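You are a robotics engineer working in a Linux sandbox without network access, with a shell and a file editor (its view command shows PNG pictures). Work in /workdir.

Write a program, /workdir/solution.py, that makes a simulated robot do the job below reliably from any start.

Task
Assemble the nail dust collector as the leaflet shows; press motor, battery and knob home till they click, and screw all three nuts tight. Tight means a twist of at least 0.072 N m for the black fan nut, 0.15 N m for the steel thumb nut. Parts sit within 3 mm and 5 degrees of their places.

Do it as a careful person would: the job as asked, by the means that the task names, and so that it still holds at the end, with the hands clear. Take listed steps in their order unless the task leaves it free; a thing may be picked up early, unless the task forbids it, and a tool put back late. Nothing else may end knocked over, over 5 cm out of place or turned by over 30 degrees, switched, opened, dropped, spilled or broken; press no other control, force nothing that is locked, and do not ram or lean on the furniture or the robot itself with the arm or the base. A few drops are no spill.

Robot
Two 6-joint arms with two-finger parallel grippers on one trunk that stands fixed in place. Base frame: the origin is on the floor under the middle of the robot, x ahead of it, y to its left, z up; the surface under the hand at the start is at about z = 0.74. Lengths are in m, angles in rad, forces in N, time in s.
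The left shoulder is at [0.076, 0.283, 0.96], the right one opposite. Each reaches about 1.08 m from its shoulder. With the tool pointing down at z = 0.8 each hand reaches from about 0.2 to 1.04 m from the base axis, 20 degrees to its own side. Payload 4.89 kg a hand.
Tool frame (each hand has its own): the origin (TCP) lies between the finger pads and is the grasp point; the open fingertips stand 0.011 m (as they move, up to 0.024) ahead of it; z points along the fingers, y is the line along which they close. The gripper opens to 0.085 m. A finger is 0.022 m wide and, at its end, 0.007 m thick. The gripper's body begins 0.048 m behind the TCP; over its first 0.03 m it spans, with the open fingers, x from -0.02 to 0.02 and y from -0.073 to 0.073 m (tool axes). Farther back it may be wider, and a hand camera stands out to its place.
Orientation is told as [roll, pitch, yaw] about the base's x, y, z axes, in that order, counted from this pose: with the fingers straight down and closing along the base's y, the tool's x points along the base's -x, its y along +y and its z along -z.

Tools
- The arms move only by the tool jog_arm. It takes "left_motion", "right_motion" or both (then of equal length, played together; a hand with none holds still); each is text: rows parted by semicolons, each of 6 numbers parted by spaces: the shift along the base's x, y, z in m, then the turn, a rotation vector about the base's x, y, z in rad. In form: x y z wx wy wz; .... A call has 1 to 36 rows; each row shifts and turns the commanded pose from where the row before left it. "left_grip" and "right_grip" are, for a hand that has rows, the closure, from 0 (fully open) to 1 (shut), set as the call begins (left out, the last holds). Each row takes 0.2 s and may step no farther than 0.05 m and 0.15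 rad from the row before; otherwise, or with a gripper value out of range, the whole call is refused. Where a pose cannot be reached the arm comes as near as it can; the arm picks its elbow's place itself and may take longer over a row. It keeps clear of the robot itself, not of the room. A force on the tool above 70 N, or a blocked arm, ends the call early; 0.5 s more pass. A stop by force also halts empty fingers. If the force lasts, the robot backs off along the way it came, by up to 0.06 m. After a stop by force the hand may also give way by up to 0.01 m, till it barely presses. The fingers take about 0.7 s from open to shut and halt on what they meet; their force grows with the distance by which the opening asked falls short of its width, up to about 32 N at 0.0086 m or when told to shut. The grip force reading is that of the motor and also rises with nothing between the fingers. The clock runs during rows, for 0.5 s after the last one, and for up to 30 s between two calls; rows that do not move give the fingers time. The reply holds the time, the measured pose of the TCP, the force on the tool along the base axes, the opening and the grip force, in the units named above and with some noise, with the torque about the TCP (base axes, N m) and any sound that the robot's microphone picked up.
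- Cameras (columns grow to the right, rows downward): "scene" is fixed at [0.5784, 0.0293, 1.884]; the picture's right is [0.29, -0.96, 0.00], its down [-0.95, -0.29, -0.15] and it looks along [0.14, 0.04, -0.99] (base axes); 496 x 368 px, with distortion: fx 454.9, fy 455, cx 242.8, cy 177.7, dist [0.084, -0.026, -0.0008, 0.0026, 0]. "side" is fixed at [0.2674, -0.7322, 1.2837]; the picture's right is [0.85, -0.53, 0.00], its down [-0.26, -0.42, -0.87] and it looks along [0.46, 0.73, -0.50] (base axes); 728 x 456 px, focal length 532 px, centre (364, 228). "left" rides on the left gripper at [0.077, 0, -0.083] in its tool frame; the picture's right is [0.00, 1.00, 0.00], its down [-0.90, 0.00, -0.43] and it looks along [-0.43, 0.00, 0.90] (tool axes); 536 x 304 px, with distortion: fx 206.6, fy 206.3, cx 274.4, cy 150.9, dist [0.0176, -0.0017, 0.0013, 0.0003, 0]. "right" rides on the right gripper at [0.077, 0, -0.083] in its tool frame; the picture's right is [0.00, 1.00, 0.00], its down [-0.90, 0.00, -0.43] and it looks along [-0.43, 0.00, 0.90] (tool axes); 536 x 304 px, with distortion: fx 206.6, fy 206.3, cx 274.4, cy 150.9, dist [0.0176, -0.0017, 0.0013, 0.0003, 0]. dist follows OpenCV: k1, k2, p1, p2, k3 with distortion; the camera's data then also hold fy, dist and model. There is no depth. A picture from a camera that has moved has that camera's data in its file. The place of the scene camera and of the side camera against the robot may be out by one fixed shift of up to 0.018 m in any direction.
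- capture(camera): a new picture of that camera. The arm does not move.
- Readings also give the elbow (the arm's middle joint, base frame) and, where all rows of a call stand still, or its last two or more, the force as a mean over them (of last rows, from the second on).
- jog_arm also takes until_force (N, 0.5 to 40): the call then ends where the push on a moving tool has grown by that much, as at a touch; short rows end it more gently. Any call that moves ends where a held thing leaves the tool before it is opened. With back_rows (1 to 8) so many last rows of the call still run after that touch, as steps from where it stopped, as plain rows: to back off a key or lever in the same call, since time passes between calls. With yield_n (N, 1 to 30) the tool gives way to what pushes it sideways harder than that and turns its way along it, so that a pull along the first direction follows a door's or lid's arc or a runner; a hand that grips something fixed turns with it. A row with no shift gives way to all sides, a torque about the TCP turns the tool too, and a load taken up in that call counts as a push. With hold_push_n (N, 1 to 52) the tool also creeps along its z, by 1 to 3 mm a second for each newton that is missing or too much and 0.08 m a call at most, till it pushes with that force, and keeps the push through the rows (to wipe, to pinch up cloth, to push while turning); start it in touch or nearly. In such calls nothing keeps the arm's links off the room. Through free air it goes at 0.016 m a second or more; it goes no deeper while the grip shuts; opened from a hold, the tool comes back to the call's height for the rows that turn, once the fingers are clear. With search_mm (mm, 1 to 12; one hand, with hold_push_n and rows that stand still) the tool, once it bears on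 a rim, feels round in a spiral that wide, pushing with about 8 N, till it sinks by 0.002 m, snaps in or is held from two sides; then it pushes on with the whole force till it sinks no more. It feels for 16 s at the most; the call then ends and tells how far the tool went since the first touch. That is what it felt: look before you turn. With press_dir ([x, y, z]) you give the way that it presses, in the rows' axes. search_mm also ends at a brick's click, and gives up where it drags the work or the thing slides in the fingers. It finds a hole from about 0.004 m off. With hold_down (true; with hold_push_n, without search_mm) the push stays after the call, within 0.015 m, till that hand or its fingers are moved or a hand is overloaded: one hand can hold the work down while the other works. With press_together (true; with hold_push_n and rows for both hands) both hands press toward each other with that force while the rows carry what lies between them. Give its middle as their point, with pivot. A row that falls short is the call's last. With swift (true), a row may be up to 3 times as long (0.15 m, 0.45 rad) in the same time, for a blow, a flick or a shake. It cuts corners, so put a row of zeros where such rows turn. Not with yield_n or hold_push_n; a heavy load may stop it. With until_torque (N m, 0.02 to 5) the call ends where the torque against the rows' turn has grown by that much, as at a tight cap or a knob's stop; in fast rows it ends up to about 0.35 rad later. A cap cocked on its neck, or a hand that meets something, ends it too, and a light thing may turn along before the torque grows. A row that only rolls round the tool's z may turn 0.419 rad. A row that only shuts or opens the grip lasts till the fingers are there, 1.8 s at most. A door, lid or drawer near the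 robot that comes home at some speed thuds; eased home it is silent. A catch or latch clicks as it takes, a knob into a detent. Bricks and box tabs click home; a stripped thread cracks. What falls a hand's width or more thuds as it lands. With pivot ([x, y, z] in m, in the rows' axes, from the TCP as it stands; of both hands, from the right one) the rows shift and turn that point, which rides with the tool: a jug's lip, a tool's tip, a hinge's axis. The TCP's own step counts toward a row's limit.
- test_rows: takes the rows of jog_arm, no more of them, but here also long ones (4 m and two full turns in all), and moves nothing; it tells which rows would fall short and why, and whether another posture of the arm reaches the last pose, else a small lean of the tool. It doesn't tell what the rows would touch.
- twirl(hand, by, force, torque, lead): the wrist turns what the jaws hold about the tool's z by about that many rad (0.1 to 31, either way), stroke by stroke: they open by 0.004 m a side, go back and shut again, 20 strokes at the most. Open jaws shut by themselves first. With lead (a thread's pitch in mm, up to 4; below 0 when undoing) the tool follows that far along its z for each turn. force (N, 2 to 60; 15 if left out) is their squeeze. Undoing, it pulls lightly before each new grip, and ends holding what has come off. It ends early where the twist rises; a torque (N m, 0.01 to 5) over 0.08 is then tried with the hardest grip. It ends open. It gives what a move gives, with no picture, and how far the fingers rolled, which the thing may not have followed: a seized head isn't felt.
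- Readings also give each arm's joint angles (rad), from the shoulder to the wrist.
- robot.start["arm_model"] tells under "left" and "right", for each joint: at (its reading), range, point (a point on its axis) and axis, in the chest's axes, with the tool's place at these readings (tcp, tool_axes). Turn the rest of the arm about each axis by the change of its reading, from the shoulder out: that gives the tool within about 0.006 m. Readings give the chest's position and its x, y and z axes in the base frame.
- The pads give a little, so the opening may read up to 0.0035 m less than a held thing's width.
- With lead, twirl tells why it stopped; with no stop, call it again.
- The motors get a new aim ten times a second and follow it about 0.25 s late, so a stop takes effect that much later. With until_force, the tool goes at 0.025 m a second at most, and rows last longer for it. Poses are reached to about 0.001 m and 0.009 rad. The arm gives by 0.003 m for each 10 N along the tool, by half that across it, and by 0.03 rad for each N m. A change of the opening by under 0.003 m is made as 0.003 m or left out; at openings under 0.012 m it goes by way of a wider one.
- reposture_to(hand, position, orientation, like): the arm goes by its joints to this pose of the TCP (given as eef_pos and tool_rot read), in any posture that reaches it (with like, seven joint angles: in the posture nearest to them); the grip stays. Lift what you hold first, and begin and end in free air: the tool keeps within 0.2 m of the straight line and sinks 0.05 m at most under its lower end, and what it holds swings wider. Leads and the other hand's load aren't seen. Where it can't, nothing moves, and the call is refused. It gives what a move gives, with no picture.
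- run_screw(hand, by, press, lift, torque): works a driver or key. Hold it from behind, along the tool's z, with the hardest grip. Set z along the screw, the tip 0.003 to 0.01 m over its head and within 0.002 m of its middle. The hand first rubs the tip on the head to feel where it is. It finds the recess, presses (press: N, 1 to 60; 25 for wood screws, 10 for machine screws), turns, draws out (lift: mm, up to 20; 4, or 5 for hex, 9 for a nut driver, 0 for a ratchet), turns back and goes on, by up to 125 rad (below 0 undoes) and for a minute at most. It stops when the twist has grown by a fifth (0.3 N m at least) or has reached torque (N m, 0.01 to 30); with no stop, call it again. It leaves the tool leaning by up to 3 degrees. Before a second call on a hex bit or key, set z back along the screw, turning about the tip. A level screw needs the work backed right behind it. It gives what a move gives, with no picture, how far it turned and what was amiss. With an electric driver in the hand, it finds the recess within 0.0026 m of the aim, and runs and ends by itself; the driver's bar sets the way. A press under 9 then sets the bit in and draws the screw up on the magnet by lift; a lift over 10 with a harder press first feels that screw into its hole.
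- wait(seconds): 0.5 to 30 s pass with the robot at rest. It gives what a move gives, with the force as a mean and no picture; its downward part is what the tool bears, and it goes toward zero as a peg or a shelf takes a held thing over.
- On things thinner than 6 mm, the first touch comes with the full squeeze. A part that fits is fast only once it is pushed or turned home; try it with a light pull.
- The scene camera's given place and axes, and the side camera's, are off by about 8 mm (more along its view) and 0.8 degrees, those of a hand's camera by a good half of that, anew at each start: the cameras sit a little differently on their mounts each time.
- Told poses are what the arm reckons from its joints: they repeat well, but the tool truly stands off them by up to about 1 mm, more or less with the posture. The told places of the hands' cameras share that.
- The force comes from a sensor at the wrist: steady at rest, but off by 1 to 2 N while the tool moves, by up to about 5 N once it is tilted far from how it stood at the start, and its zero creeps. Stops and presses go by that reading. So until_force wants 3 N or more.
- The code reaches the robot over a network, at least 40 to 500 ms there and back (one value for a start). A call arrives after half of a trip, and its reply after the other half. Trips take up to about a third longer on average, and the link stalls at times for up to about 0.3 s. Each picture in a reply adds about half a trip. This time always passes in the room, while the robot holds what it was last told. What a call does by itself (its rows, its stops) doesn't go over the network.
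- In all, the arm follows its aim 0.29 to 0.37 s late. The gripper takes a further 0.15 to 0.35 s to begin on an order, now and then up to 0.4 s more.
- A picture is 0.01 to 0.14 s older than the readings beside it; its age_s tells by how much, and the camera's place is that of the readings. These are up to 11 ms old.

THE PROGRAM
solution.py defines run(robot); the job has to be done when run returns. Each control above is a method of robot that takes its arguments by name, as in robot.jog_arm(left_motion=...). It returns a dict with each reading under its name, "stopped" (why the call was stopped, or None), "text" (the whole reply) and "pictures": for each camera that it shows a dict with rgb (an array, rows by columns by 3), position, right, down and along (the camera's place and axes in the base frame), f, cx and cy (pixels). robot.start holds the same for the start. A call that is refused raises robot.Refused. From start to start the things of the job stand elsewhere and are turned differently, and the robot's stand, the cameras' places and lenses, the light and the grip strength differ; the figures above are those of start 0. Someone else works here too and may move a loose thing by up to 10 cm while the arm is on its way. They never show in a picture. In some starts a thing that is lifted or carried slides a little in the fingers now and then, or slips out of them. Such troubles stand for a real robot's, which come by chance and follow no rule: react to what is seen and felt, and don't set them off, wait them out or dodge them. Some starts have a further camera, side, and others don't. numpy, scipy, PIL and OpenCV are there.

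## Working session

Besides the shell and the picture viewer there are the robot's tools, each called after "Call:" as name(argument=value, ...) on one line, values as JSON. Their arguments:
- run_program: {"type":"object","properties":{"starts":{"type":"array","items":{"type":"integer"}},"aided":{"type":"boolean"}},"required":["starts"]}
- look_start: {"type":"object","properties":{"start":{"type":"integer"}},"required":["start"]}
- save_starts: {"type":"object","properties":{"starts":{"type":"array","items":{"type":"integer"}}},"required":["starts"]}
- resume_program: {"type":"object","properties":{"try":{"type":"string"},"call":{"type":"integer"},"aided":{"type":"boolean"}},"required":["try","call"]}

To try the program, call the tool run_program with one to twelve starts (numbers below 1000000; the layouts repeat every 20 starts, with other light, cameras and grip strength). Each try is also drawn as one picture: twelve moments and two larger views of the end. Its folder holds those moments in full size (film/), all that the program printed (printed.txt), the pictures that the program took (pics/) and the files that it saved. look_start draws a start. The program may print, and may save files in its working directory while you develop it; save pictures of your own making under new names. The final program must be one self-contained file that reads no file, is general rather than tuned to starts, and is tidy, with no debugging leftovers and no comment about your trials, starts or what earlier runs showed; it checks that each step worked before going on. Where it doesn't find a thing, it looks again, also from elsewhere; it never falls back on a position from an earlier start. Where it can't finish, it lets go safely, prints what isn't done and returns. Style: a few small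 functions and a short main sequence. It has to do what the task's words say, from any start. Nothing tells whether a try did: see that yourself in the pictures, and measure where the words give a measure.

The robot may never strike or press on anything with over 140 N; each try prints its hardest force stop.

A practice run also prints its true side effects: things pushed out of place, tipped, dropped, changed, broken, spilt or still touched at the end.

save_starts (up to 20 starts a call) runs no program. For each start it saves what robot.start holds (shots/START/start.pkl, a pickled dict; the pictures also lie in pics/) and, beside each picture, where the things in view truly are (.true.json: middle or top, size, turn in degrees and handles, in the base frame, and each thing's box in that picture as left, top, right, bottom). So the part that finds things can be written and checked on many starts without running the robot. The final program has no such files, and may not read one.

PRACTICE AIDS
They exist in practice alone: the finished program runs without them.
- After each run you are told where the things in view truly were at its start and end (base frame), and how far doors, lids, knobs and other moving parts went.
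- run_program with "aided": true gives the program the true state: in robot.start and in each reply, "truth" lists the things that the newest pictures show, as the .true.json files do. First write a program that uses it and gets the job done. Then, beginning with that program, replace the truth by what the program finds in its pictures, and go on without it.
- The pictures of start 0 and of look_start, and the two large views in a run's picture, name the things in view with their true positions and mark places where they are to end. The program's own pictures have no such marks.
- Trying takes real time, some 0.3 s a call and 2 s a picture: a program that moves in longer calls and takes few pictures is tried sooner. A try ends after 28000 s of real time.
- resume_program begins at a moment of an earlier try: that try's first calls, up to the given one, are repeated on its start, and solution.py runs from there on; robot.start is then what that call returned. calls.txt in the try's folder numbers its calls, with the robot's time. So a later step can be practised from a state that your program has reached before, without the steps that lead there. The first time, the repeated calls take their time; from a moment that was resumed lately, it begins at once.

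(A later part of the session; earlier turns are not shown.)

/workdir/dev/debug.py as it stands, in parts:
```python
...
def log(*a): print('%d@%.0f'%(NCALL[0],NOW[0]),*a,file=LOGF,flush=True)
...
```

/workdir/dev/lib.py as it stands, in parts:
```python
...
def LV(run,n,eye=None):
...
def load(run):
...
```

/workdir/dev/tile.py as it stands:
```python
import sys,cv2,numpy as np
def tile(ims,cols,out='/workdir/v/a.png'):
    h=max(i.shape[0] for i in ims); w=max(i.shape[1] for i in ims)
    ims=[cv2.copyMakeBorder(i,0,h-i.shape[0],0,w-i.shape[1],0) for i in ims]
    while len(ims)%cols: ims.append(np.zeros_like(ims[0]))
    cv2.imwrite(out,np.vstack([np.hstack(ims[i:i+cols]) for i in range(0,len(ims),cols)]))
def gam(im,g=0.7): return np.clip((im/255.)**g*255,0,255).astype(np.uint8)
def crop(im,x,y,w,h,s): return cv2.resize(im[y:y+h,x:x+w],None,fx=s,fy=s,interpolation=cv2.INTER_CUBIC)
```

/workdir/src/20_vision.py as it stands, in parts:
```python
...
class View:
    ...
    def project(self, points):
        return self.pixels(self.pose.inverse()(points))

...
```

Call:
run_program(starts=[60,41,62,43,45,47,48,49,51,55,57,58], aided=true)

```text
start 60: the simulator could not run this start; take another

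start 41: the program ran to its end; ended at 1094 s after 539 calls; force stops 0; side effects: none; picture: runs/015_start41/film.png
truly, at the start (base frame, m): dust collector housing middle [0.771, 0.029, 0.79], turned -104.0 degrees; fan impeller middle [0.835, 0.264, 0.761], turned -90.0 degrees; pleated filter middle [0.912, 0.441, 0.759], turned 62.0 degrees; copper grille middle [0.813, -0.2, 0.764], turned -90.0 degrees; wrist pad middle [0.753, -0.342, 0.762], turned -79.0 degrees; fan motor middle [0.713, 0.443, 0.77], turned -23.0 degrees; black fan nut middle [0.756, 0.315, 0.755], turned -56.0 degrees; steel thumb nut middle [0.651, -0.169, 0.754], turned -78.0 degrees; steel thumb nut middle [0.498, -0.356, 0.747], turned 173.0 degrees; battery pack middle [0.625, -0.282, 0.767], turned 10.0 degrees; speed knob middle [0.731, 0.382, 0.756], turned -144.0 degrees; right dust collector parts board middle [0.773, -0.252, 0.744], turned -90.0 degrees; left dust collector parts board middle [0.773, 0.332, 0.744], turned -90.0 degrees
truly, at the end (base frame, m): dust collector housing middle [0.77, 0.029, 0.79], turned -104.0 degrees; fan impeller middle [0.781, 0.07, 0.769], turned -106.0 degrees; pleated filter middle [0.781, 0.07, 0.813], turned 76.0 degrees; copper grille middle [0.781, 0.069, 0.826], turned -104.0 degrees; wrist pad middle [0.775, -0.047, 0.825], turned -105.0 degrees; fan motor middle [0.781, 0.07, 0.77], turned -16.0 degrees; black fan nut middle [0.781, 0.07, 0.789], turned 53.0 degrees; steel thumb nut middle [0.851, 0.052, 0.836], turned 15.0 degrees; steel thumb nut middle [0.71, 0.088, 0.836], turned -74.0 degrees; battery pack middle [0.776, -0.046, 0.802], turned 75.0 degrees; speed knob middle [0.699, -0.027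, 0.818], turned -139.0 degrees; left dust collector parts board middle [0.773, 0.332, 0.744], turned -90.0 degrees
fan_nut [13, 13, 15]; thumb_nut [24, 28, 30]; thumb_nut [27, 33, 37]; END 1094 s, 539 calls, 106 views

start 62: the program ran to its end; ended at 2410 s after 1069 calls; force stops 0; side effects: none; picture: runs/015_start62/film.png
truly, at the start (base frame, m): dust collector housing middle [0.606, -0.029, 0.79], turned -92.0 degrees; fan impeller middle [0.685, 0.214, 0.761], turned -90.0 degrees; pleated filter middle [0.668, 0.385, 0.76], turned 77.0 degrees; copper grille middle [0.663, -0.25, 0.764], turned -90.0 degrees; wrist pad middle [0.643, -0.423, 0.762], turned -157.0 degrees; fan motor middle [0.554, 0.373, 0.77], turned 135.0 degrees; black fan nut middle [0.606, 0.239, 0.755], turned 131.0 degrees; steel thumb nut middle [0.448, -0.237, 0.747], turned 0.0 degrees; steel thumb nut middle [0.456, -0.313, 0.747], turned 47.0 degrees; battery pack middle [0.393, -0.269, 0.762], turned 176.0 degrees; speed knob middle [0.546, 0.186, 0.756], turned -170.0 degrees; left dust collector parts board middle [0.623, 0.282, 0.744], turned -90.0 degrees; right dust collector parts board middle [0.623, -0.302, 0.744], turned -90.0 degrees; dust collector leaflet middle [0.863, -0.01, 0.873], turned -90.0 degrees
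truly, at the end (base frame, m): dust collector housing middle [0.604, -0.029, 0.79], turned -92.0 degrees; fan impeller middle [0.606, 0.013, 0.769], turned -92.0 degrees; pleated filter middle [0.606, 0.012, 0.813], turned 88.0 degrees; copper grille middle [0.606, 0.013, 0.826], turned -92.0 degrees; wrist pad middle [0.643, -0.423, 0.762], turned -157.0 degrees; fan motor middle [0.606, 0.013, 0.77], turned 178.0 degrees; black fan nut middle [0.606, 0.013, 0.789], turned -115.0 degrees; steel thumb nut middle [0.533, 0.015, 0.836], turned 108.0 degrees; steel thumb nut middle [0.406, -0.001, 0.746], turned 1.0 degrees; battery pack middle [0.393, -0.269, 0.762], turned 176.0 degrees; speed knob middle [0.546, 0.186, 0.756], turned -170.0 degrees; right dust collector parts board middle [0.623, -0.302, 0.744], turned -90.0 degrees; left dust collector parts board middle [0.623, 0.282, 0.744], turned -90.0 degrees
77@132 TROUBLE stopped in row 5 (left hand): the held thing left the tool; the commanded pose is now the 
78@134 TROUBLE the motor slipped out
184@324 TROUBLE the fan_nut has shifted in the fingers
fan_nut [10, 10, 12]; 361@739 TROUBLE the thumb_nut slipped out
thumb_nut [35, 37, 38]; 490@1020 TROUBLE the thumb_nut slipped out
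640@1362 TROUBLE the thumb_nut does not get tight
773@1689 TROUBLE the thumb_nut does not get tight
905@2009 TROUBLE the thumb_nut does not get tight
1038@2339 TROUBLE the thumb_nut does not get tight
1066@2402 TROUBLE the thumb_nut slipped out
1066@2402 TROUBLE the thumb_nut slipped out
Stopped: the thumb_nut slipped out. Not fitted: thumb_nut, battery, pad, knob
END 2410 s, 1069 calls, 167 views

start 43: the program ran to its end; ended at 1279 s after 617 calls; force stops 0; side effects: none; picture: runs/015_start43/film.png
truly, at the start (base frame, m): dust collector housing middle [0.66, 0.077, 0.79], turned -84.0 degrees; fan impeller middle [0.735, 0.314, 0.761], turned -90.0 degrees; pleated filter middle [0.764, 0.461, 0.76], turned -70.0 degrees; copper grille middle [0.713, -0.15, 0.764], turned -90.0 degrees; wrist pad middle [0.742, -0.306, 0.762], turned 96.0 degrees; fan motor middle [0.593, 0.267, 0.77], turned 100.0 degrees; black fan nut middle [0.613, 0.434, 0.755], turned -179.0 degrees; steel thumb nut middle [0.59, -0.158, 0.754], turned 176.0 degrees; steel thumb nut middle [0.47, -0.229, 0.747], turned 97.0 degrees; battery pack middle [0.52, -0.169, 0.767], turned -64.0 degrees; speed knob middle [0.601, 0.517, 0.754], turned 39.0 degrees; left dust collector parts board middle [0.673, 0.382, 0.744], turned -90.0 degrees; right dust collector parts board middle [0.673, -0.202, 0.744], turned -90.0 degrees
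truly, at the end (base frame, m): dust collector housing middle [0.66, 0.076, 0.79], turned -84.0 degrees; fan impeller middle [0.656, 0.117, 0.769], turned -87.0 degrees; pleated filter middle [0.656, 0.117, 0.813], turned -84.0 degrees; copper grille middle [0.656, 0.117, 0.826], turned 96.0 degrees; wrist pad middle [0.691, 0.006, 0.825], turned 96.0 degrees; fan motor middle [0.656, 0.117, 0.77], turned 94.0 degrees; black fan nut middle [0.656, 0.117, 0.789], turned -67.0 degrees; steel thumb nut middle [0.583, 0.11, 0.836], turned -82.0 degrees; steel thumb nut middle [0.728, 0.125, 0.836], turned -167.0 degrees; battery pack middle [0.691, 0.006, 0.802], turned -85.0 degrees; speed knob middle [0.613, -0.002, 0.818], turned -45.0 degrees; left dust collector parts board middle [0.673, 0.382, 0.744], turned -90.0 degrees; right dust collector parts board middle [0.673, -0.202, 0.744], turned -90.0 degrees
fan_nut [13, 13, 14]; thumb_nut [30, 37, 44]; thumb_nut [25, 25, 33]; 486@1000 TROUBLE the pad has shifted in the fingers
572@1178 TROUBLE the knob has shifted in the fingers
END 1279 s, 617 calls, 120 views

start 45: the program ran to its end; ended at 1403 s after 642 calls; force stops 0; side effects: none; picture: runs/015_start45/film.png
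truly, at the start (base frame, m): dust collector housing middle [0.672, 0.056, 0.79], turned -91.0 degrees; fan impeller middle [0.71, 0.284, 0.761], turned 2.0 degrees; pleated filter middle [0.773, 0.447, 0.76], turned 49.0 degrees; copper grille middle [0.713, -0.2, 0.764], turned -90.0 degrees; wrist pad middle [0.747, -0.385, 0.762], turned 144.0 degrees; fan motor middle [0.623, 0.435, 0.77], turned -76.0 degrees; black fan nut middle [0.593, 0.211, 0.755], turned -99.0 degrees; steel thumb nut middle [0.421, -0.249, 0.747], turned 55.0 degrees; steel thumb nut middle [0.535, -0.233, 0.751], turned -76.0 degrees; battery pack middle [0.499, -0.374, 0.759], turned 6.0 degrees; speed knob middle [0.61, 0.26, 0.756], turned -90.0 degrees; left dust collector parts board middle [0.673, 0.332, 0.744], turned -90.0 degrees; right dust collector parts board middle [0.673, -0.252, 0.744], turned -90.0 degrees
truly, at the end (base frame, m): dust collector housing middle [0.671, 0.056, 0.79], turned -91.0 degrees; fan impeller middle [0.672, 0.098, 0.769], turned -1.0 degrees; pleated filter middle [0.671, 0.099, 0.813], turned 89.0 degrees; copper grille middle [0.671, 0.099, 0.826], turned -91.0 degrees; wrist pad middle [0.694, -0.016, 0.825], turned 89.0 degrees; fan motor middle [0.671, 0.098, 0.77], turned -90.0 degrees; black fan nut middle [0.671, 0.098, 0.789], turned 80.0 degrees; steel thumb nut middle [0.744, 0.098, 0.836], turned 169.0 degrees; steel thumb nut middle [0.598, 0.099, 0.836], turned 49.0 degrees; battery pack middle [0.694, -0.016, 0.802], turned -91.0 degrees; speed knob middle [0.615, -0.015, 0.818], turned -45.0 degrees; left dust collector parts board middle [0.673, 0.332, 0.744], turned -90.0 degrees; right dust collector parts board middle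 [0.673, -0.252, 0.744], turned -90.0 degrees
100@178 TROUBLE the impeller is not where it was
fan_nut [8, 10, 10]; thumb_nut [27, 29, 29]; thumb_nut [25, 27, 30]; END 1403 s, 642 calls, 125 views

start 47: the program ran to its end; ended at 1495 s after 784 calls; force stops 0; side effects: none; picture: runs/015_start47/film.png
truly, at the start (base frame, m): dust collector housing middle [0.631, 0.0, 0.79], turned -81.0 degrees; fan impeller middle [0.678, 0.21, 0.761], turned -90.0 degrees; pleated filter middle [0.747, 0.386, 0.76], turned -29.0 degrees; copper grille middle [0.663, -0.25, 0.764], turned -90.0 degrees; wrist pad middle [0.727, -0.442, 0.761], turned -27.0 degrees; fan motor middle [0.542, 0.423, 0.767], turned -9.0 degrees; black fan nut middle [0.603, 0.376, 0.755], turned -53.0 degrees; steel thumb nut middle [0.533, -0.291, 0.754], turned 13.0 degrees; steel thumb nut middle [0.484, -0.288, 0.751], turned -121.0 degrees; battery pack middle [0.436, -0.454, 0.762], turned 43.0 degrees; speed knob middle [0.576, 0.224, 0.756], turned 131.0 degrees; right dust collector parts board middle [0.623, -0.302, 0.744], turned -90.0 degrees; left dust collector parts board middle [0.616, 0.277, 0.744], turned -90.0 degrees; dust collector leaflet middle [0.87, -0.006, 0.873], turned -92.0 degrees
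truly, at the end (base frame, m): dust collector housing middle [0.631, 0.0, 0.79], turned -81.0 degrees; fan impeller middle [0.678, 0.21, 0.761], turned -90.0 degrees; pleated filter middle [0.747, 0.386, 0.76], turned -29.0 degrees; copper grille middle [0.663, -0.25, 0.764], turned -90.0 degrees; wrist pad middle [0.727, -0.442, 0.761], turned -27.0 degrees; fan motor middle [0.552, 0.473, 0.753], turned -13.0 degrees; black fan nut middle [0.603, 0.376, 0.755], turned -53.0 degrees; steel thumb nut middle [0.533, -0.291, 0.754], turned 13.0 degrees; steel thumb nut middle [0.484, -0.288, 0.751], turned -121.0 degrees; battery pack middle [0.436, -0.454, 0.762], turned 43.0 degrees; speed knob middle [0.576, 0.224, 0.756], turned 131.0 degrees; right dust collector parts board middle [0.623, -0.302, 0.744], turned -90.0 degrees; left dust collector parts board middle [0.616, 0.277, 0.744], turned -90.0 degrees
78@132 TROUBLE the motor slipped out
247@412 TROUBLE the motor was not found or could not be stood upright
410@752 TROUBLE the motor was not found or could not be stood upright
450@830 TROUBLE the motor is not where it was
613@1158 TROUBLE the motor was not found or could not be stood upright
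782@1481 TROUBLE the motor was not found or could not be stood upright
782@1481 TROUBLE the motor was not found or could not be stood upright
Stopped: the motor was not found or could not be stood upright. Not fitted: motor, impeller, fan_nut, filter, grille, thumb_nut, thumb_nut, battery, pad, knob
END 1495 s, 784 calls, 368 views

start 48: the program ran to its end; ended at 1440 s after 669 calls; force stops 0; side effects: none; picture: runs/015_start48/film.png
truly, at the start (base frame, m): dust collector housing middle [0.625, -0.013, 0.79], turned -87.0 degrees; fan impeller middle [0.664, 0.186, 0.761], turned -67.0 degrees; pleated filter middle [0.682, 0.36, 0.76], turned -116.0 degrees; copper grille middle [0.646, -0.243, 0.764], turned -89.0 degrees; wrist pad middle [0.659, -0.4, 0.762], turned 15.0 degrees; fan motor middle [0.539, 0.329, 0.77], turned -111.0 degrees; black fan nut middle [0.561, 0.252, 0.755], turned -30.0 degrees; steel thumb nut middle [0.433, -0.335, 0.747], turned 145.0 degrees; steel thumb nut middle [0.491, -0.306, 0.754], turned 150.0 degrees; battery pack middle [0.456, -0.394, 0.767], turned 88.0 degrees; speed knob middle [0.541, 0.208, 0.756], turned -89.0 degrees; right dust collector parts board middle [0.606, -0.296, 0.744], turned -89.0 degrees; left dust collector parts board middle [0.616, 0.279, 0.744], turned -89.0 degrees; dust collector leaflet middle [0.872, -0.1, 0.873], turned -90.0 degrees
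truly, at the end (base frame, m): dust collector housing middle [0.624, -0.012, 0.79], turned -87.0 degrees; fan impeller middle [0.622, 0.029, 0.769], turned -43.0 degrees; pleated filter middle [0.623, 0.029, 0.813], turned -87.0 degrees; copper grille middle [0.622, 0.03, 0.826], turned -87.0 degrees; wrist pad middle [0.652, -0.083, 0.825], turned 94.0 degrees; fan motor middle [0.622, 0.029, 0.77], turned -87.0 degrees; black fan nut middle [0.622, 0.029, 0.789], turned 66.0 degrees; steel thumb nut middle [0.549, 0.026, 0.836], turned -49.0 degrees; steel thumb nut middle [0.695, 0.033, 0.836], turned -92.0 degrees; battery pack middle [0.652, -0.083, 0.802], turned 93.0 degrees; speed knob middle [0.573, -0.087, 0.818], turned -92.0 degrees; right dust collector parts board middle [0.606, -0.296, 0.744], turned -89.0 degrees; left dust collector parts board middle [0.616, 0.279, 0.744], turned -89.0 degrees
fan_nut [10, 10, 14]; 250@497 TROUBLE the grille slipped out
296@590 TROUBLE the grille slipped out
thumb_nut [25, 27, 29]; thumb_nut [26, 27, 34]; 574@1236 TROUBLE the pad slipped out
END 1440 s, 669 calls, 156 views

start 49: the program ran to its end; ended at 1846 s after 976 calls; force stops 0; side effects: none; picture: runs/015_start49/film.png
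truly, at the start (base frame, m): dust collector housing middle [0.707, -0.027, 0.79], turned -87.0 degrees; fan impeller middle [0.785, 0.214, 0.761], turned -90.0 degrees; pleated filter middle [0.827, 0.422, 0.759], turned -85.0 degrees; copper grille middle [0.754, -0.248, 0.764], turned -177.0 degrees; wrist pad middle [0.795, -0.435, 0.762], turned -128.0 degrees; fan motor middle [0.682, 0.309, 0.77], turned -178.0 degrees; black fan nut middle [0.64, 0.419, 0.751], turned -43.0 degrees; steel thumb nut middle [0.63, -0.337, 0.754], turned 138.0 degrees; steel thumb nut middle [0.585, -0.391, 0.751], turned 49.0 degrees; battery pack middle [0.623, -0.465, 0.766], turned 27.0 degrees; speed knob middle [0.674, 0.163, 0.756], turned -95.0 degrees; right dust collector parts board middle [0.723, -0.302, 0.744], turned -90.0 degrees; left dust collector parts board middle [0.723, 0.282, 0.744], turned -90.0 degrees
truly, at the end (base frame, m): dust collector housing middle [0.706, -0.026, 0.79], turned -87.0 degrees; fan impeller middle [0.704, 0.015, 0.769], turned -89.0 degrees; pleated filter middle [0.704, 0.016, 0.813], turned -87.0 degrees; copper grille middle [0.705, 0.016, 0.826], turned 93.0 degrees; wrist pad middle [0.795, -0.435, 0.762], turned -128.0 degrees; fan motor middle [0.704, 0.016, 0.77], turned -179.0 degrees; black fan nut middle [0.704, 0.016, 0.789], turned -23.0 degrees; steel thumb nut middle [0.631, 0.012, 0.836], turned -113.0 degrees; steel thumb nut middle [0.777, 0.02, 0.837], turned 138.0 degrees; battery pack middle [0.623, -0.465, 0.766], turned 27.0 degrees; speed knob middle [0.674, 0.163, 0.756], turned -95.0 degrees; right dust collector parts board middle [0.723, -0.302, 0.744], turned -90.0 degrees; left dust collector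 parts board middle [0.723, 0.282, 0.744], turned -90.0 degrees
156@253 TROUBLE the fan_nut slipped out
fan_nut [12, 15, 15]; thumb_nut [26, 31, 31]; 462@894 TROUBLE the thumb_nut slipped out
612@1212 TROUBLE the thumb_nut does not get tight
614@1216 TROUBLE the thumb_nut slipped out
654@1286 TROUBLE the thumb_nut is not where it was
811@1561 TROUBLE the thumb_nut was not found or could not be stood upright
974@1838 TROUBLE the thumb_nut was not found or could not be stood upright
974@1838 TROUBLE the thumb_nut was not found or could not be stood upright
Stopped: the thumb_nut was not found or could not be stood upright. Not fitted: thumb_nut, battery, pad, knob
END 1846 s, 976 calls, 292 views

start 51: the simulator could not run this start; take another

start 55: the program ran to its end; ended at 1154 s after 581 calls; force stops 0; side effects: none; picture: runs/015_start55/film.png
truly, at the start (base frame, m): dust collector housing middle [0.671, 0.006, 0.79], turned -78.0 degrees; fan impeller middle [0.718, 0.208, 0.761], turned 85.0 degrees; pleated filter middle [0.794, 0.392, 0.76], turned -50.0 degrees; copper grille middle [0.713, -0.25, 0.764], turned -90.0 degrees; wrist pad middle [0.813, -0.419, 0.759], turned -12.0 degrees; fan motor middle [0.6, 0.228, 0.77], turned -74.0 degrees; black fan nut middle [0.648, 0.434, 0.75], turned 88.0 degrees; steel thumb nut middle [0.563, -0.438, 0.752], turned 172.0 degrees; steel thumb nut middle [0.59, -0.27, 0.754], turned -37.0 degrees; battery pack middle [0.511, -0.349, 0.766], turned 122.0 degrees; speed knob middle [0.818, 0.273, 0.748], turned 123.0 degrees; right dust collector parts board middle [0.673, -0.302, 0.744], turned -90.0 degrees; left dust collector parts board middle [0.673,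 0.282, 0.744], turned -90.0 degrees
truly, at the end (base frame, m): dust collector housing middle [0.67, 0.006, 0.79], turned -77.0 degrees; fan impeller middle [0.661, 0.047, 0.769], turned 102.0 degrees; pleated filter middle [0.661, 0.047, 0.813], turned -77.0 degrees; copper grille middle [0.661, 0.047, 0.826], turned 103.0 degrees; wrist pad middle [0.71, -0.059, 0.825], turned -77.0 degrees; fan motor middle [0.661, 0.047, 0.77], turned -77.0 degrees; black fan nut middle [0.661, 0.047, 0.789], turned -70.0 degrees; steel thumb nut middle [0.732, 0.063, 0.836], turned 8.0 degrees; steel thumb nut middle [0.59, 0.031, 0.836], turned 71.0 degrees; battery pack middle [0.709, -0.059, 0.802], turned 103.0 degrees; speed knob middle [0.632, -0.076, 0.818], turned 123.0 degrees; right dust collector parts board middle [0.673, -0.302, 0.744], turned -90.0 degrees; left dust collector parts board middle [0.673, 0.282, 0.744], turned -90.0 degrees
fan_nut [11, 11, 15]; thumb_nut [23, 28, 32]; thumb_nut [24, 29, 34]; END 1154 s, 581 calls, 114 views

start 57: the program ran to its end; ended at 487 s after 293 calls; force stops 0; side effects: none; picture: runs/015_start57/film.png
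truly, at the start (base frame, m): dust collector housing middle [0.861, 0.029, 0.79], turned -81.0 degrees; fan impeller middle [0.918, 0.241, 0.761], turned 26.0 degrees; pleated filter middle [0.937, 0.414, 0.76], turned 77.0 degrees; copper grille middle [0.913, -0.2, 0.764], turned -90.0 degrees; wrist pad middle [0.927, -0.361, 0.762], turned 56.0 degrees; fan motor middle [0.798, 0.402, 0.77], turned -90.0 degrees; black fan nut middle [0.793, 0.332, 0.755], turned -90.0 degrees; steel thumb nut middle [0.796, -0.276, 0.754], turned 132.0 degrees; steel thumb nut middle [0.679, -0.413, 0.747], turned -56.0 degrees; battery pack middle [0.685, -0.271, 0.762], turned -2.0 degrees; speed knob middle [0.831, 0.459, 0.756], turned 140.0 degrees; right dust collector parts board middle [0.873, -0.252, 0.744], turned -90.0 degrees; left dust collector parts board middle [0.873, 0.332, 0.744], turned -90.0 degrees
truly, at the end (base frame, m): dust collector housing middle [0.824, 0.03, 0.79], turned -80.0 degrees; fan impeller middle [0.816, 0.071, 0.769], turned 55.0 degrees; pleated filter middle [0.937, 0.414, 0.76], turned 77.0 degrees; copper grille middle [0.913, -0.2, 0.764], turned -90.0 degrees; wrist pad middle [0.927, -0.361, 0.762], turned 56.0 degrees; fan motor middle [0.816, 0.072, 0.77], turned -80.0 degrees; black fan nut middle [0.805, 0.153, 0.747], turned -17.0 degrees; steel thumb nut middle [0.796, -0.276, 0.754], turned 132.0 degrees; steel thumb nut middle [0.679, -0.413, 0.747], turned -56.0 degrees; battery pack middle [0.685, -0.271, 0.762], turned -2.0 degrees; speed knob middle [0.831, 0.459, 0.756], turned 140.0 degrees
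145@243 TROUBLE the fan_nut slipped out
193@315 TROUBLE the fan_nut slipped out
236@379 TROUBLE the fingers met something on their way to the fan_nut
254@411 TROUBLE the fingers met something on their way to the fan_nut
272@443 TROUBLE the fingers met something on their way to the fan_nut
290@480 TROUBLE the fingers met something on their way to the fan_nut
290@480 TROUBLE the fingers met something on their way to the fan_nut
Stopped: the fingers met something on their way to the fan_nut. Not fitted: fan_nut, filter, grille, thumb_nut, thumb_nut, battery, pad, knob
END 487 s, 293 calls, 102 views

start 58: the program ran to its end; ended at 37 s after 22 calls; force stops 0; side effects: none; picture: runs/015_start58/film.png
truly, at the start (base frame, m): dust collector housing middle [0.636, -0.017, 0.79], turned -102.0 degrees; fan impeller middle [0.685, 0.214, 0.761], turned -90.0 degrees; pleated filter middle [0.712, 0.378, 0.76], turned -120.0 degrees; copper grille middle [0.663, -0.25, 0.764], turned -90.0 degrees; wrist pad middle [0.72, -0.382, 0.762], turned -96.0 degrees; fan motor middle [0.539, 0.392, 0.77], turned -177.0 degrees; black fan nut middle [0.586, 0.287, 0.755], turned 79.0 degrees; steel thumb nut middle [0.481, -0.311, 0.747], turned -85.0 degrees; steel thumb nut middle [0.393, -0.286, 0.747], turned 133.0 degrees; battery pack middle [0.536, -0.446, 0.767], turned -110.0 degrees; speed knob middle [0.547, 0.185, 0.756], turned -52.0 degrees; right dust collector parts board middle [0.623, -0.302, 0.744], turned -90.0 degrees; left dust collector parts board middle [0.623, 0.282, 0.744], turned -90.0 degrees
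truly, at the end (base frame, m): dust collector housing middle [0.636, -0.017, 0.79], turned -102.0 degrees; fan impeller middle [0.685, 0.214, 0.761], turned -90.0 degrees; pleated filter middle [0.712, 0.378, 0.76], turned -120.0 degrees; copper grille middle [0.663, -0.25, 0.764], turned -90.0 degrees; wrist pad middle [0.72, -0.382, 0.762], turned -96.0 degrees; fan motor middle [0.539, 0.392, 0.77], turned -177.0 degrees; black fan nut middle [0.586, 0.287, 0.755], turned 79.0 degrees; steel thumb nut middle [0.481, -0.311, 0.747], turned -85.0 degrees; steel thumb nut middle [0.393, -0.286, 0.747], turned 133.0 degrees; battery pack middle [0.536, -0.446, 0.767], turned -110.0 degrees; speed knob middle [0.547, 0.185, 0.756], turned -52.0 degrees; right dust collector parts board middle [0.623, -0.302, 0.744], turned -90.0 degrees; left dust collector parts board middle [0.623, 0.282, 0.744], turned -90.0 degrees
20@29 TROUBLE the housing is not to be seen
Stopped: the housing is not to be seen. Not fitted: motor, impeller, fan_nut, filter, grille, thumb_nut, thumb_nut, battery, pad, knob
END 37 s, 22 calls, 9 views
```

```bash
cd /workdir; cat > lg <<'E'
#!/bin/bash
# lg run from to  (call numbers)
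awk -v a=$2 -v b=$3 '{ if (match($0,/^[0-9]+@/)) n=substr($0,1,RLENGTH-1)+0; if (n>=a && n<=b) print }' /workdir/runs/$1/log.txt | sed "s/ cpu[0-9]*//; s/{'until_torque': 0.08}/roll/; s/{'until_force': /feel{/; s/'hold_push_n': /push /; s/  */ /g" | cut -c1-${W:-190}
E
chmod +x lg; ./lg 015_start62 66 82; echo ...; ./lg 015_start62 176 186; echo ...; ./lg 015_start62 345 660 | grep -v refit
```

```text
69@118 inspect -> left motor [554.6 372.5 748. ] y45.7 t0.0 s0.65 v30
69@118 best_grasp -> wall 56 str 383 [554.6 372.5 778.7] head -0.77 tilt 0.00 w38 o54 room {'board': 10.6} v30
74@127 l feel{6} [554.7 372.6 778.7] yaw -0.77 F [ 0.4 -0.4 0.3] T [7. 6. 1.] w 54.4 ff 0 
77@132 l {} [554.4 372.3 798.6] yaw -0.77 F [ 0.2 -0.4 -0.3] T [ 6. 3. -2.] w 27.3 ff 0 r5 the held thing left the tool; the commanded pose is now the measured one
77@132 TROUBLE stopped in row 5 (left hand): the held thing left the tool; the commanded pose is now the measured one
78@134 TROUBLE the motor slipped out
...
177@310 l feel{6} [606.4 239.2 774.2] yaw 0.13 F [ 0.3 -0.1 0.5] T [2. 5. 2.] w 35.7 ff 0 
180@315 take -> w 19.9 held [ -0.2 -0. -26.8] y-135.0 t0.0 v63
184@324 check_load v64 was 0.21 slid 0.33 dz 1.1 free 0.52 d [-0.8 -0.4 -0.2] t5.0
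184@324 TROUBLE the fan_nut has shifted in the fingers
185@326 set_down left
185@326 free_spot -> [405.8 -0. 740. ] v64
...
347@710 in_place -> [-0.1 0.1 -0.6] y0.0 t0.2 m0.67 v91
347@710 install =========== thumb_nut
353@724 inspect -> right thumb_nut [ 456.5 -313.1 740. ] y-129.3 t0.0 s0.65 v94
353@724 best_grasp -> wall 827 str 292 [ 456.5 -313.1 766.3] head 0.10 tilt 0.00 w24 o40 room {} v94
358@734 r feel{6} [ 456.4 -313.6 766.3] yaw 0.10 F [-0.6 -0.1 0.7] T [ 0. -10. 2.] w 39.7 ff 0 
361@739 r {} [ 456. -312.8 786.4] yaw 0.10 F [-0.5 -0.1 0. ] T [ 1. -8. 0.] w 0.0 ff 33 r5 the held thing left the tool; the commanded pose is now the measured one
361@739 TROUBLE the thumb_nut slipped out
374@766 inspect -> right thumb_nut [ 448.2 -237.1 739.9] y-0.3 t0.0 s0.66 v100
374@766 best_grasp -> wall 752 str 312 [ 448.2 -237.1 766.2] head -0.00 tilt 0.00 w24 o40 room {} v100
379@776 r feel{6} [ 448.6 -237. 766.3] yaw -0.01 F [-0.4 0. 0.6] T [ 0. -6. 2.] w 39.7 ff 0 
382@782 take -> w 23.5 held [ -0.4 -0. -26.5] y0.0 t0.0 v101
386@791 check_load v102 was 0.56 slid 0.66 dz 0.4 free 0.69 d [-0.5 0.7 -0.4] t1.5
389@798 r feel{5} [533.7 15.7 860.9] yaw 2.35 F [-0.8 0. 0.4] T [ 0. -6. 3.] w 23.5 ff 41 r10 touch
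389@798 bring_in -> goal [534.2 15.6 856.5] off [-0.5 0.1 4.4] v102
390@801 r {push 4} [533.7 15.7 860.9] yaw 2.34 F [-3.1 0.9 2.7] T [ 0. 11. 2.] w 23.5 ff 41 
391@804 r roll [533.8 14.8 860.6] yaw -2.35 F [-2.6 -2.5 3.3] T [-5. -7. 3.] w 23.5 ff 41 
397@820 r roll [534.2 15.2 857.2] yaw -2.35 F [-2.1 -2.9 3.4] T [-13. -18. 4.] w 23.5 ff 40 
403@836 r roll [534.4 15.3 856.8] yaw -2.35 F [-0.1 0.2 0.1] T [-5. -6. 3.] w 23.5 ff 41 
409@851 r roll [534. 14.9 857.9] yaw -2.35 F [-1.5 -2.4 1.4] T [-7. -6. 4.] w 23.5 ff 41 
415@866 r roll [533.9 15.1 857. ] yaw -2.35 F [-1.6 -3.5 0.7] T [ 1. -3. 2.] w 23.5 ff 41 
421@881 r roll [533.8 15.2 857.8] yaw -2.35 F [-1.6 -3.4 0.6] T [ 4. -4. 4.] w 23.5 ff 41 
427@896 r roll [533.6 14.4 857.6] yaw -2.35 F [ 2. -3.2 0.8] T [3. 2. 4.] w 23.5 ff 41 
433@913 r roll [533.9 14.8 857.9] yaw -2.35 F [-0.2 0.6 0.6] T [-12. -5. -4.] w 23.5 ff 41 r12 torque
443@930 tighten -> True zero 0.020 [13, 20, 24, 35, 38, 37] v102
449@941 in_place -> [-0.1 -0. 0.7] y2.0 t1.4 m0.76 v104
449@941 install =========== thumb_nut
474@980 take_stock -> leaflet [766.3 -10.3 743.2] y-90.2 t1.2 s0.51
 board [ 622.8 -301.7 740. ] y0.1 t0.0 s0.68
 board [622. 280.3 740.1] y0.2 t0.0 s0.61
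 pad [ 642.4 -423.2 748. ] y23.4 t0.0 s0.57
 battery [ 392.3 -269.1 739.9] y175.6 t0.0 s0.92
 knob [545.9 183.8 748. ] y163.3 t0.0 s0.62
 thumb_nut [ 454.5 -312.3 740. ] y-160.0 t0.0 s0.82 v116
481@1000 inspect -> right thumb_nut [ 454.7 -311.8 740. ] y-160.2 t0.0 s0.59 v119
481@1000 best_grasp -> wall 827 str 291 [ 454.7 -311.8 766.3] head 0.08 tilt 0.00 w24 o40 room {} v119
486@1012 r feel{6} [ 454.6 -311.8 766.1] yaw 0.09 F [0. 0. 0.1] T [-3. 1. 3.] w 39.9 ff 0 
489@1018 take -> w 23.5 held [ 0.3 0. -26.2] y-165.0 t0.0 v120
490@1020 r {} [ 454.1 -311.8 885.4] yaw 0.09 F [-0.1 0.1 0.2] T [-3. 1. 3.] w 0.0 ff 31 HEARD thud r8 the held thing left the tool; the commanded pose is now the measured one
490@1020 TROUBLE the thumb_nut slipped out
517@1061 take_stock -> leaflet [766.3 -10.3 743.2] y-90.2 t1.2 s0.51
 board [ 622.8 -301.7 740. ] y0.1 t0.0 s0.68
 board [622. 280.3 740.1] y0.2 t0.0 s0.61
 pad [ 642.5 -423.2 747.9] y23.8 t0.0 s0.62
 battery [ 392. -269.3 739.9] y175.5 t0.0 s0.86
 knob [546.1 184. 748. ] y-0.8 t0.0 s0.66
 thumb_nut [ 442.9 -159.2 740. ] y-131.9 t0.0 s0.86 v132
528@1089 inspect -> right thumb_nut [ 443.1 -159. 740. ] y-131.7 t0.0 s0.70 v137
528@1089 best_grasp -> wall 673 str 347 [ 443.1 -159. 766.3] head 0.06 tilt 0.00 w24 o40 room {} v137
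533@1099 r feel{6} [ 443.8 -159.1 766.2] yaw 0.05 F [0.2 0.2 0.5] T [-4. 4. 2.] w 40.3 ff 0 
536@1105 take -> w 23.5 held [ -0.5 0. -26.2] y-135.0 t0.0 v138
540@1114 check_load v139 was 0.22 slid 0.60 dz -2.8 free 0.68 d [-0.7 0.7 -3.6] t1.3
543@1122 r feel{5} [678.7 10. 859.8] yaw 2.35 F [0.4 0.3 1.2] T [-5. 6. 3.] w 23.5 ff 41 r13 touch
543@1122 bring_in -> goal [679.2 10.1 859. ] off [-0.5 -0.1 0.8] v139
544@1126 r {push 4} [678.7 10. 859.8] yaw 2.35 F [-0.3 -0.1 5. ] T [-7. 10. 3.] w 23.5 ff 41 
545@1129 r roll [679.1 9.4 859.1] yaw -2.35 F [ 0.8 -0.3 3.8] T [-11. 2. 5.] w 23.5 ff 41 
551@1144 r roll [679.3 10. 857.2] yaw -2.35 F [0.2 0.3 0.7] T [-6. 3. 2.] w 23.5 ff 41 
557@1158 r roll [679.2 9.9 857.7] yaw -2.35 F [0.3 0.8 0.7] T [-11. 2. 4.] w 23.5 ff 40 
563@1174 r roll [679.2 9.6 857.8] yaw -2.35 F [1.9 3.1 2.6] T [-2. 0. 4.] w 23.5 ff 41 
569@1189 r roll [679.3 9.4 857.5] yaw -2.35 F [0.2 0.7 0.7] T [-5. 4. 3.] w 23.5 ff 40 
575@1203 r roll [679.1 9.6 858. ] yaw -2.35 F [ 0.3 -0.1 0.7] T [-1. 2. 4.] w 23.5 ff 41 
581@1218 r roll [679. 9.9 857.7] yaw -2.35 F [0.5 0.1 0.4] T [-7. 5. 3.] w 23.5 ff 41 
587@1233 r roll [679. 9.9 857.7] yaw -2.35 F [0.8 0.3 0.6] T [-1. 5. 3.] w 23.5 ff 41 
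593@1248 r roll [679.2 9.5 857.8] yaw -2.35 F [0.8 0.4 2.6] T [-8. -2. 4.] w 23.9 ff 40 
599@1263 r roll [678.9 9.7 857.8] yaw -2.35 F [0.7 0.7 0.2] T [-11. 11. 2.] w 23.9 ff 41 
605@1278 r roll [679.7 9.4 857.6] yaw -2.35 F [0.6 0.4 0.8] T [-4. 3. 4.] w 23.9 ff 40 
611@1293 r roll [678.9 9.4 857.6] yaw -2.35 F [0.5 0.5 0.7] T [-6. 11. 3.] w 23.9 ff 40 
617@1307 r roll [678.8 9.5 857.7] yaw -2.35 F [-0.1 0.4 0.3] T [-10. 4. 3.] w 23.9 ff 41 
623@1322 r roll [679. 9.6 857.4] yaw -2.35 F [0.3 0.4 0.2] T [-8. 4. 2.] w 23.9 ff 41 
629@1336 r roll [679.1 9.5 858.2] yaw -2.35 F [0. 0.3 0.2] T [-2. 2. 3.] w 23.9 ff 40 
635@1351 r roll [679.1 9.7 857.9] yaw -2.35 F [0.1 0.6 0.6] T [-5. 3. 2.] w 23.9 ff 41 
640@1362 TROUBLE the thumb_nut does not get tight
641@1364 set_down right
641@1364 free_spot -> [406.7 0.3 740. ] v139
645@1378 r feel{4} [406.5 0.9 768.2] yaw 0.00 F [0.3 0.1 1.3] T [-1. 4. 3.] w 23.9 ff 41 r18 touch
660@1410 inspect -> left thumb_nut [407.2 0.1 740. ] y-132.7 t0.0 s0.68 v144
660@1410 best_grasp -> wall 374 str 431 [407.2 0.1 766.4] head 0.04 tilt 0.00 w24 o40 room {} v144
```

```bash
cd /workdir && for s in 62 43 47 48 49 57; do echo "== $s"; grep -n -B2 "left the tool\|shifted in\|slipped" runs/015_start$s/log.txt | grep -v "TROUBLE stopped\|best_grasp\|inspect\|^--" | sed "s/^[0-9]*[-:]//; s/ cpu[0-9]*//; s/  */ /g; s/the held thing left the tool.*/LEFT/" | cut -c1-150; done; echo; grep -h check_load runs/015_*/log.txt | awk '{print $9}' | sort -n | tr '\n' ' '
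```

```text
== 62
74@127 l {'until_force': 6} [554.7 372.6 778.7] yaw -0.77 F [ 0.4 -0.4 0.3] T [7. 6. 1.] w 54.4 ff 0 
77@132 l {} [554.4 372.3 798.6] yaw -0.77 F [ 0.2 -0.4 -0.3] T [ 6. 3. -2.] w 27.3 ff 0 r5 LEFT
78@134 TROUBLE the motor slipped out
180@315 take -> w 19.9 held [ -0.2 -0. -26.8] y-135.0 t0.0 v63
184@324 check_load v64 was 0.21 slid 0.33 dz 1.1 free 0.52 d [-0.8 -0.4 -0.2] t5.0
184@324 TROUBLE the fan_nut has shifted in the fingers
358@734 r {'until_force': 6} [ 456.4 -313.6 766.3] yaw 0.10 F [-0.6 -0.1 0.7] T [ 0. -10. 2.] w 39.7 ff 0 
361@739 r {} [ 456. -312.8 786.4] yaw 0.10 F [-0.5 -0.1 0. ] T [ 1. -8. 0.] w 0.0 ff 33 r5 LEFT
361@739 TROUBLE the thumb_nut slipped out
486@1012 r {'until_force': 6} [ 454.6 -311.8 766.1] yaw 0.09 F [0. 0. 0.1] T [-3. 1. 3.] w 39.9 ff 0 
489@1018 take -> w 23.5 held [ 0.3 0. -26.2] y-165.0 t0.0 v120
490@1020 r {} [ 454.1 -311.8 885.4] yaw 0.09 F [-0.1 0.1 0.2] T [-3. 1. 3.] w 0.0 ff 31 HEARD thud r8 LEFT
490@1020 TROUBLE the thumb_nut slipped out
1063@2396 r {'until_force': 6} [405.6 -0.9 766. ] yaw 0.02 F [0.2 0.3 0.9] T [-7. 6. 3.] w 39.9 ff 0 
1066@2402 r {} [405.4 -0.9 785.5] yaw 0.02 F [-0.2 0.3 0.4] T [-7. 0. 2.] w 0.0 ff 32 r5 LEFT
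1066@2402 TROUBLE the thumb_nut slipped out
1066@2402 TROUBLE the thumb_nut slipped out
== 43
482@992 take -> w 56.0 held [ 0.3 0. -29.6] y90.0 t0.0 v89
486@1000 check_load v90 was 0.19 slid 0.23 dz 1.1 free 0.38 d [-1. -1.6 2.8] t6.4
486@1000 TROUBLE the pad has shifted in the fingers
568@1172 take -> w 25.6 held [ 0. 0. -28.4] y15.0 t0.0 v109
572@1178 check_load v110 was 0.25 slid 0.33 dz -1.1 free 0.57 d [-2.3 -0.2 1.8] t5.5
572@1178 TROUBLE the knob has shifted in the fingers
== 47
77@130 set_down left
77@130 free_spot -> [432.2 -0.4 740. ] v31
78@132 l {} [542.2 420.8 896. ] yaw 1.41 F [0.4 0.1 0.7] T [-2. 3. 0.] w 0.0 ff 25 r8 LEFT
78@132 TROUBLE the motor slipped out
== 48
246@488 r {'until_force': 6} [ 646.4 -243.7 793.7] yaw -1.56 F [-0.2 -1.1 1.2] T [14. -5. 3.] w 30.4 ff 0 
249@494 take -> w 14.0 held [ -0.1 -0. -45.8] y-180.0 t0.0 v61
250@497 r {} [ 646.4 -243.6 906.4] yaw -1.56 F [-0.1 -1.2 0.6] T [16. -5. 1.] w 0.0 ff 29 r8 LEFT
250@497 TROUBLE the grille slipped out
293@584 r {'until_force': 6} [ 647.1 -243.7 793.7] yaw -1.56 F [-0.3 -1.2 1.3] T [16. -7. 4.] w 30.0 ff 0 
296@590 r {} [ 647.5 -243.8 813.8] yaw -1.56 F [-0.3 -1. 0. ] T [11. -8. -2.] w 0.0 ff 28 r5 LEFT
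296@590 TROUBLE the grille slipped out
569@1224 r {'until_force': 6} [ 659.9 -400.5 777.8] yaw -1.31 F [-0.1 -0.8 1.2] T [10. -6. 5.] w 72.4 ff 0 
572@1230 take -> w 56.0 held [ 0.1 -0. -29.6] y90.0 t0.0 v125
574@1236 r {} [ 654.4 -176.6 888.3] yaw -0.35 F [-0.8 -1.2 1.7] T [ 15. -15. 3.] w 0.0 ff 26 HEARD thud r8 LEFT
574@1236 TROUBLE the pad slipped out
== 49
152@247 l {'until_force': 6} [503.5 3.1 766.8] yaw -0.02 F [0.3 0. 0.1] T [2. 6. 0.] w 36.0 ff 0 
155@252 take -> w 19.6 held [ 0.5 0. -26.8] y0.0 t0.0 v49
156@253 l {} [503.4 3.1 822.1] yaw -0.02 F [ 0.2 0.2 -0.6] T [-1. 5. -1.] w 0.0 ff 30 r3 LEFT
156@253 TROUBLE the fan_nut slipped out
457@884 l {'until_force': 6} [508.2 3.6 766.9] yaw -0.02 F [ 0.4 -0.1 0. ] T [ 5. 5. -2.] w 39.9 ff 0 
460@889 take -> w 23.4 held [ -0.1 0. -26.1] y150.0 t0.0 v103
462@894 l {} [620.1 10.3 885.8] yaw 0.98 F [ 0. -0.2 0. ] T [ 5. 1. -1.] w 0.0 ff 30 HEARD thud r8 LEFT
462@894 TROUBLE the thumb_nut slipped out
613@1214 set_down left
613@1214 free_spot -> [507.5 4. 740. ] v122
614@1216 l {} [776.7 20.5 888.2] yaw 2.35 F [ 0.2 0.2 -0.8] T [ 2. 6. -1.] w 0.0 ff 27 r4 LEFT
614@1216 TROUBLE the thumb_nut slipped out
== 57
140@234 l {'until_force': 6} [793.5 332. 774.4] yaw -0.11 F [0. 0. 0.4] T [1. 0. 2.] w 35.8 ff 0 
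143@238 take -> w 19.8 held [ -0. -0. -26.4] y-150.0 t0.0 v47
145@243 l {} [800.7 249.5 885.7] yaw 0.67 F [-0.5 -0.4 0. ] T [ 4. -7. 1.] w 0.0 ff 20 HEARD thud r7 LEFT
145@243 TROUBLE the fan_nut slipped out
188@305 l {'until_force': 6} [799.5 282.1 774.8] yaw 0.10 F [-0.5 0. 0.3] T [ 0. -8. 2.] w 36.5 ff 0 
191@310 take -> w 19.8 held [ -0.6 0. -26.7] y-135.0 t0.0 v65
193@315 l {} [807.5 173.3 884.7] yaw 1.27 F [-0.8 -0.2 -0.1] T [ 1. -11. 2.] w 0.0 ff 20 HEARD thud r9 LEFT
193@315 TROUBLE the fan_nut slipped out

-2.8 -2.0 -1.9 -1.5 -1.3 -1.3 -1.3 -1.1 -1.0 -0.6 -0.6 -0.6 -0.6 -0.6 -0.5 -0.5 -0.5 -0.4 -0.2 -0.2 -0.2 -0.1 -0.1 -0.1 -0.1 -0.0 0.0 0.0 0.0 0.0 0.1 0.1 0.1 0.2 0.2 0.2 0.2 0.2 0.2 0.2 0.2 0.2 0.2 0.3 0.3 0.3 0.3 0.3 0.4 0.4 0.4 0.4 0.4 0.4 0.4 0.5 0.5 0.5 0.5 0.6 0.6 0.6 0.7 0.7 0.7 0.7 0.8 0.8 0.8 0.8 0.8 1.0 1.1 1.1 1.1 1.1 1.3 1.4 1.4 1.5 1.8 1.9 
```

```bash
cd /workdir && cat > /tmp/u.py <<'E'
from lib import *
def near(run,n,p,half=22,s=6):
    v=LV(run,n); c=v.project(np.array([p]))[0].astype(int)
    return gam(crop(np.pad(v.rgb[:,:,::-1],((half,half),(half,half),(0,0))),c[0],c[1],2*half,2*half,s))
ims=[near('015_start62',n,[.4547,-.3118,.7465]) for n in (117,118,119,120)]
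ims+=[near('015_start62',n,[.4431,-.159,.7465]) for n in (135,136,137,138)]
ims+=[near('015_start62',n,[.4072,0,.7465]) for n in (142,143,144,145)]
tile(ims,4)
d=pickle.load(open('runs/015_start62/view137.pkl','rb'))
print([t for t in d['truth'] if 'thumb' in t['name']])
E
./py /tmp/u.py
```

```text
[{'name': 'steel thumb nut', 'centre': [0.534, 0.015, 0.836], 'size': [0.024, 0.024, 0.013], 'yaw': 107.0, 'tilt': 0, 'foot_top_z': [0.83, 0.843]}, {'name': 'steel thumb nut', 'centre': [0.443, -0.159, 0.746], 'size': [0.024, 0.024, 0.013], 'yaw': -43.0, 'tilt': 180, 'foot_top_z': [0.74, 0.753]}]
```

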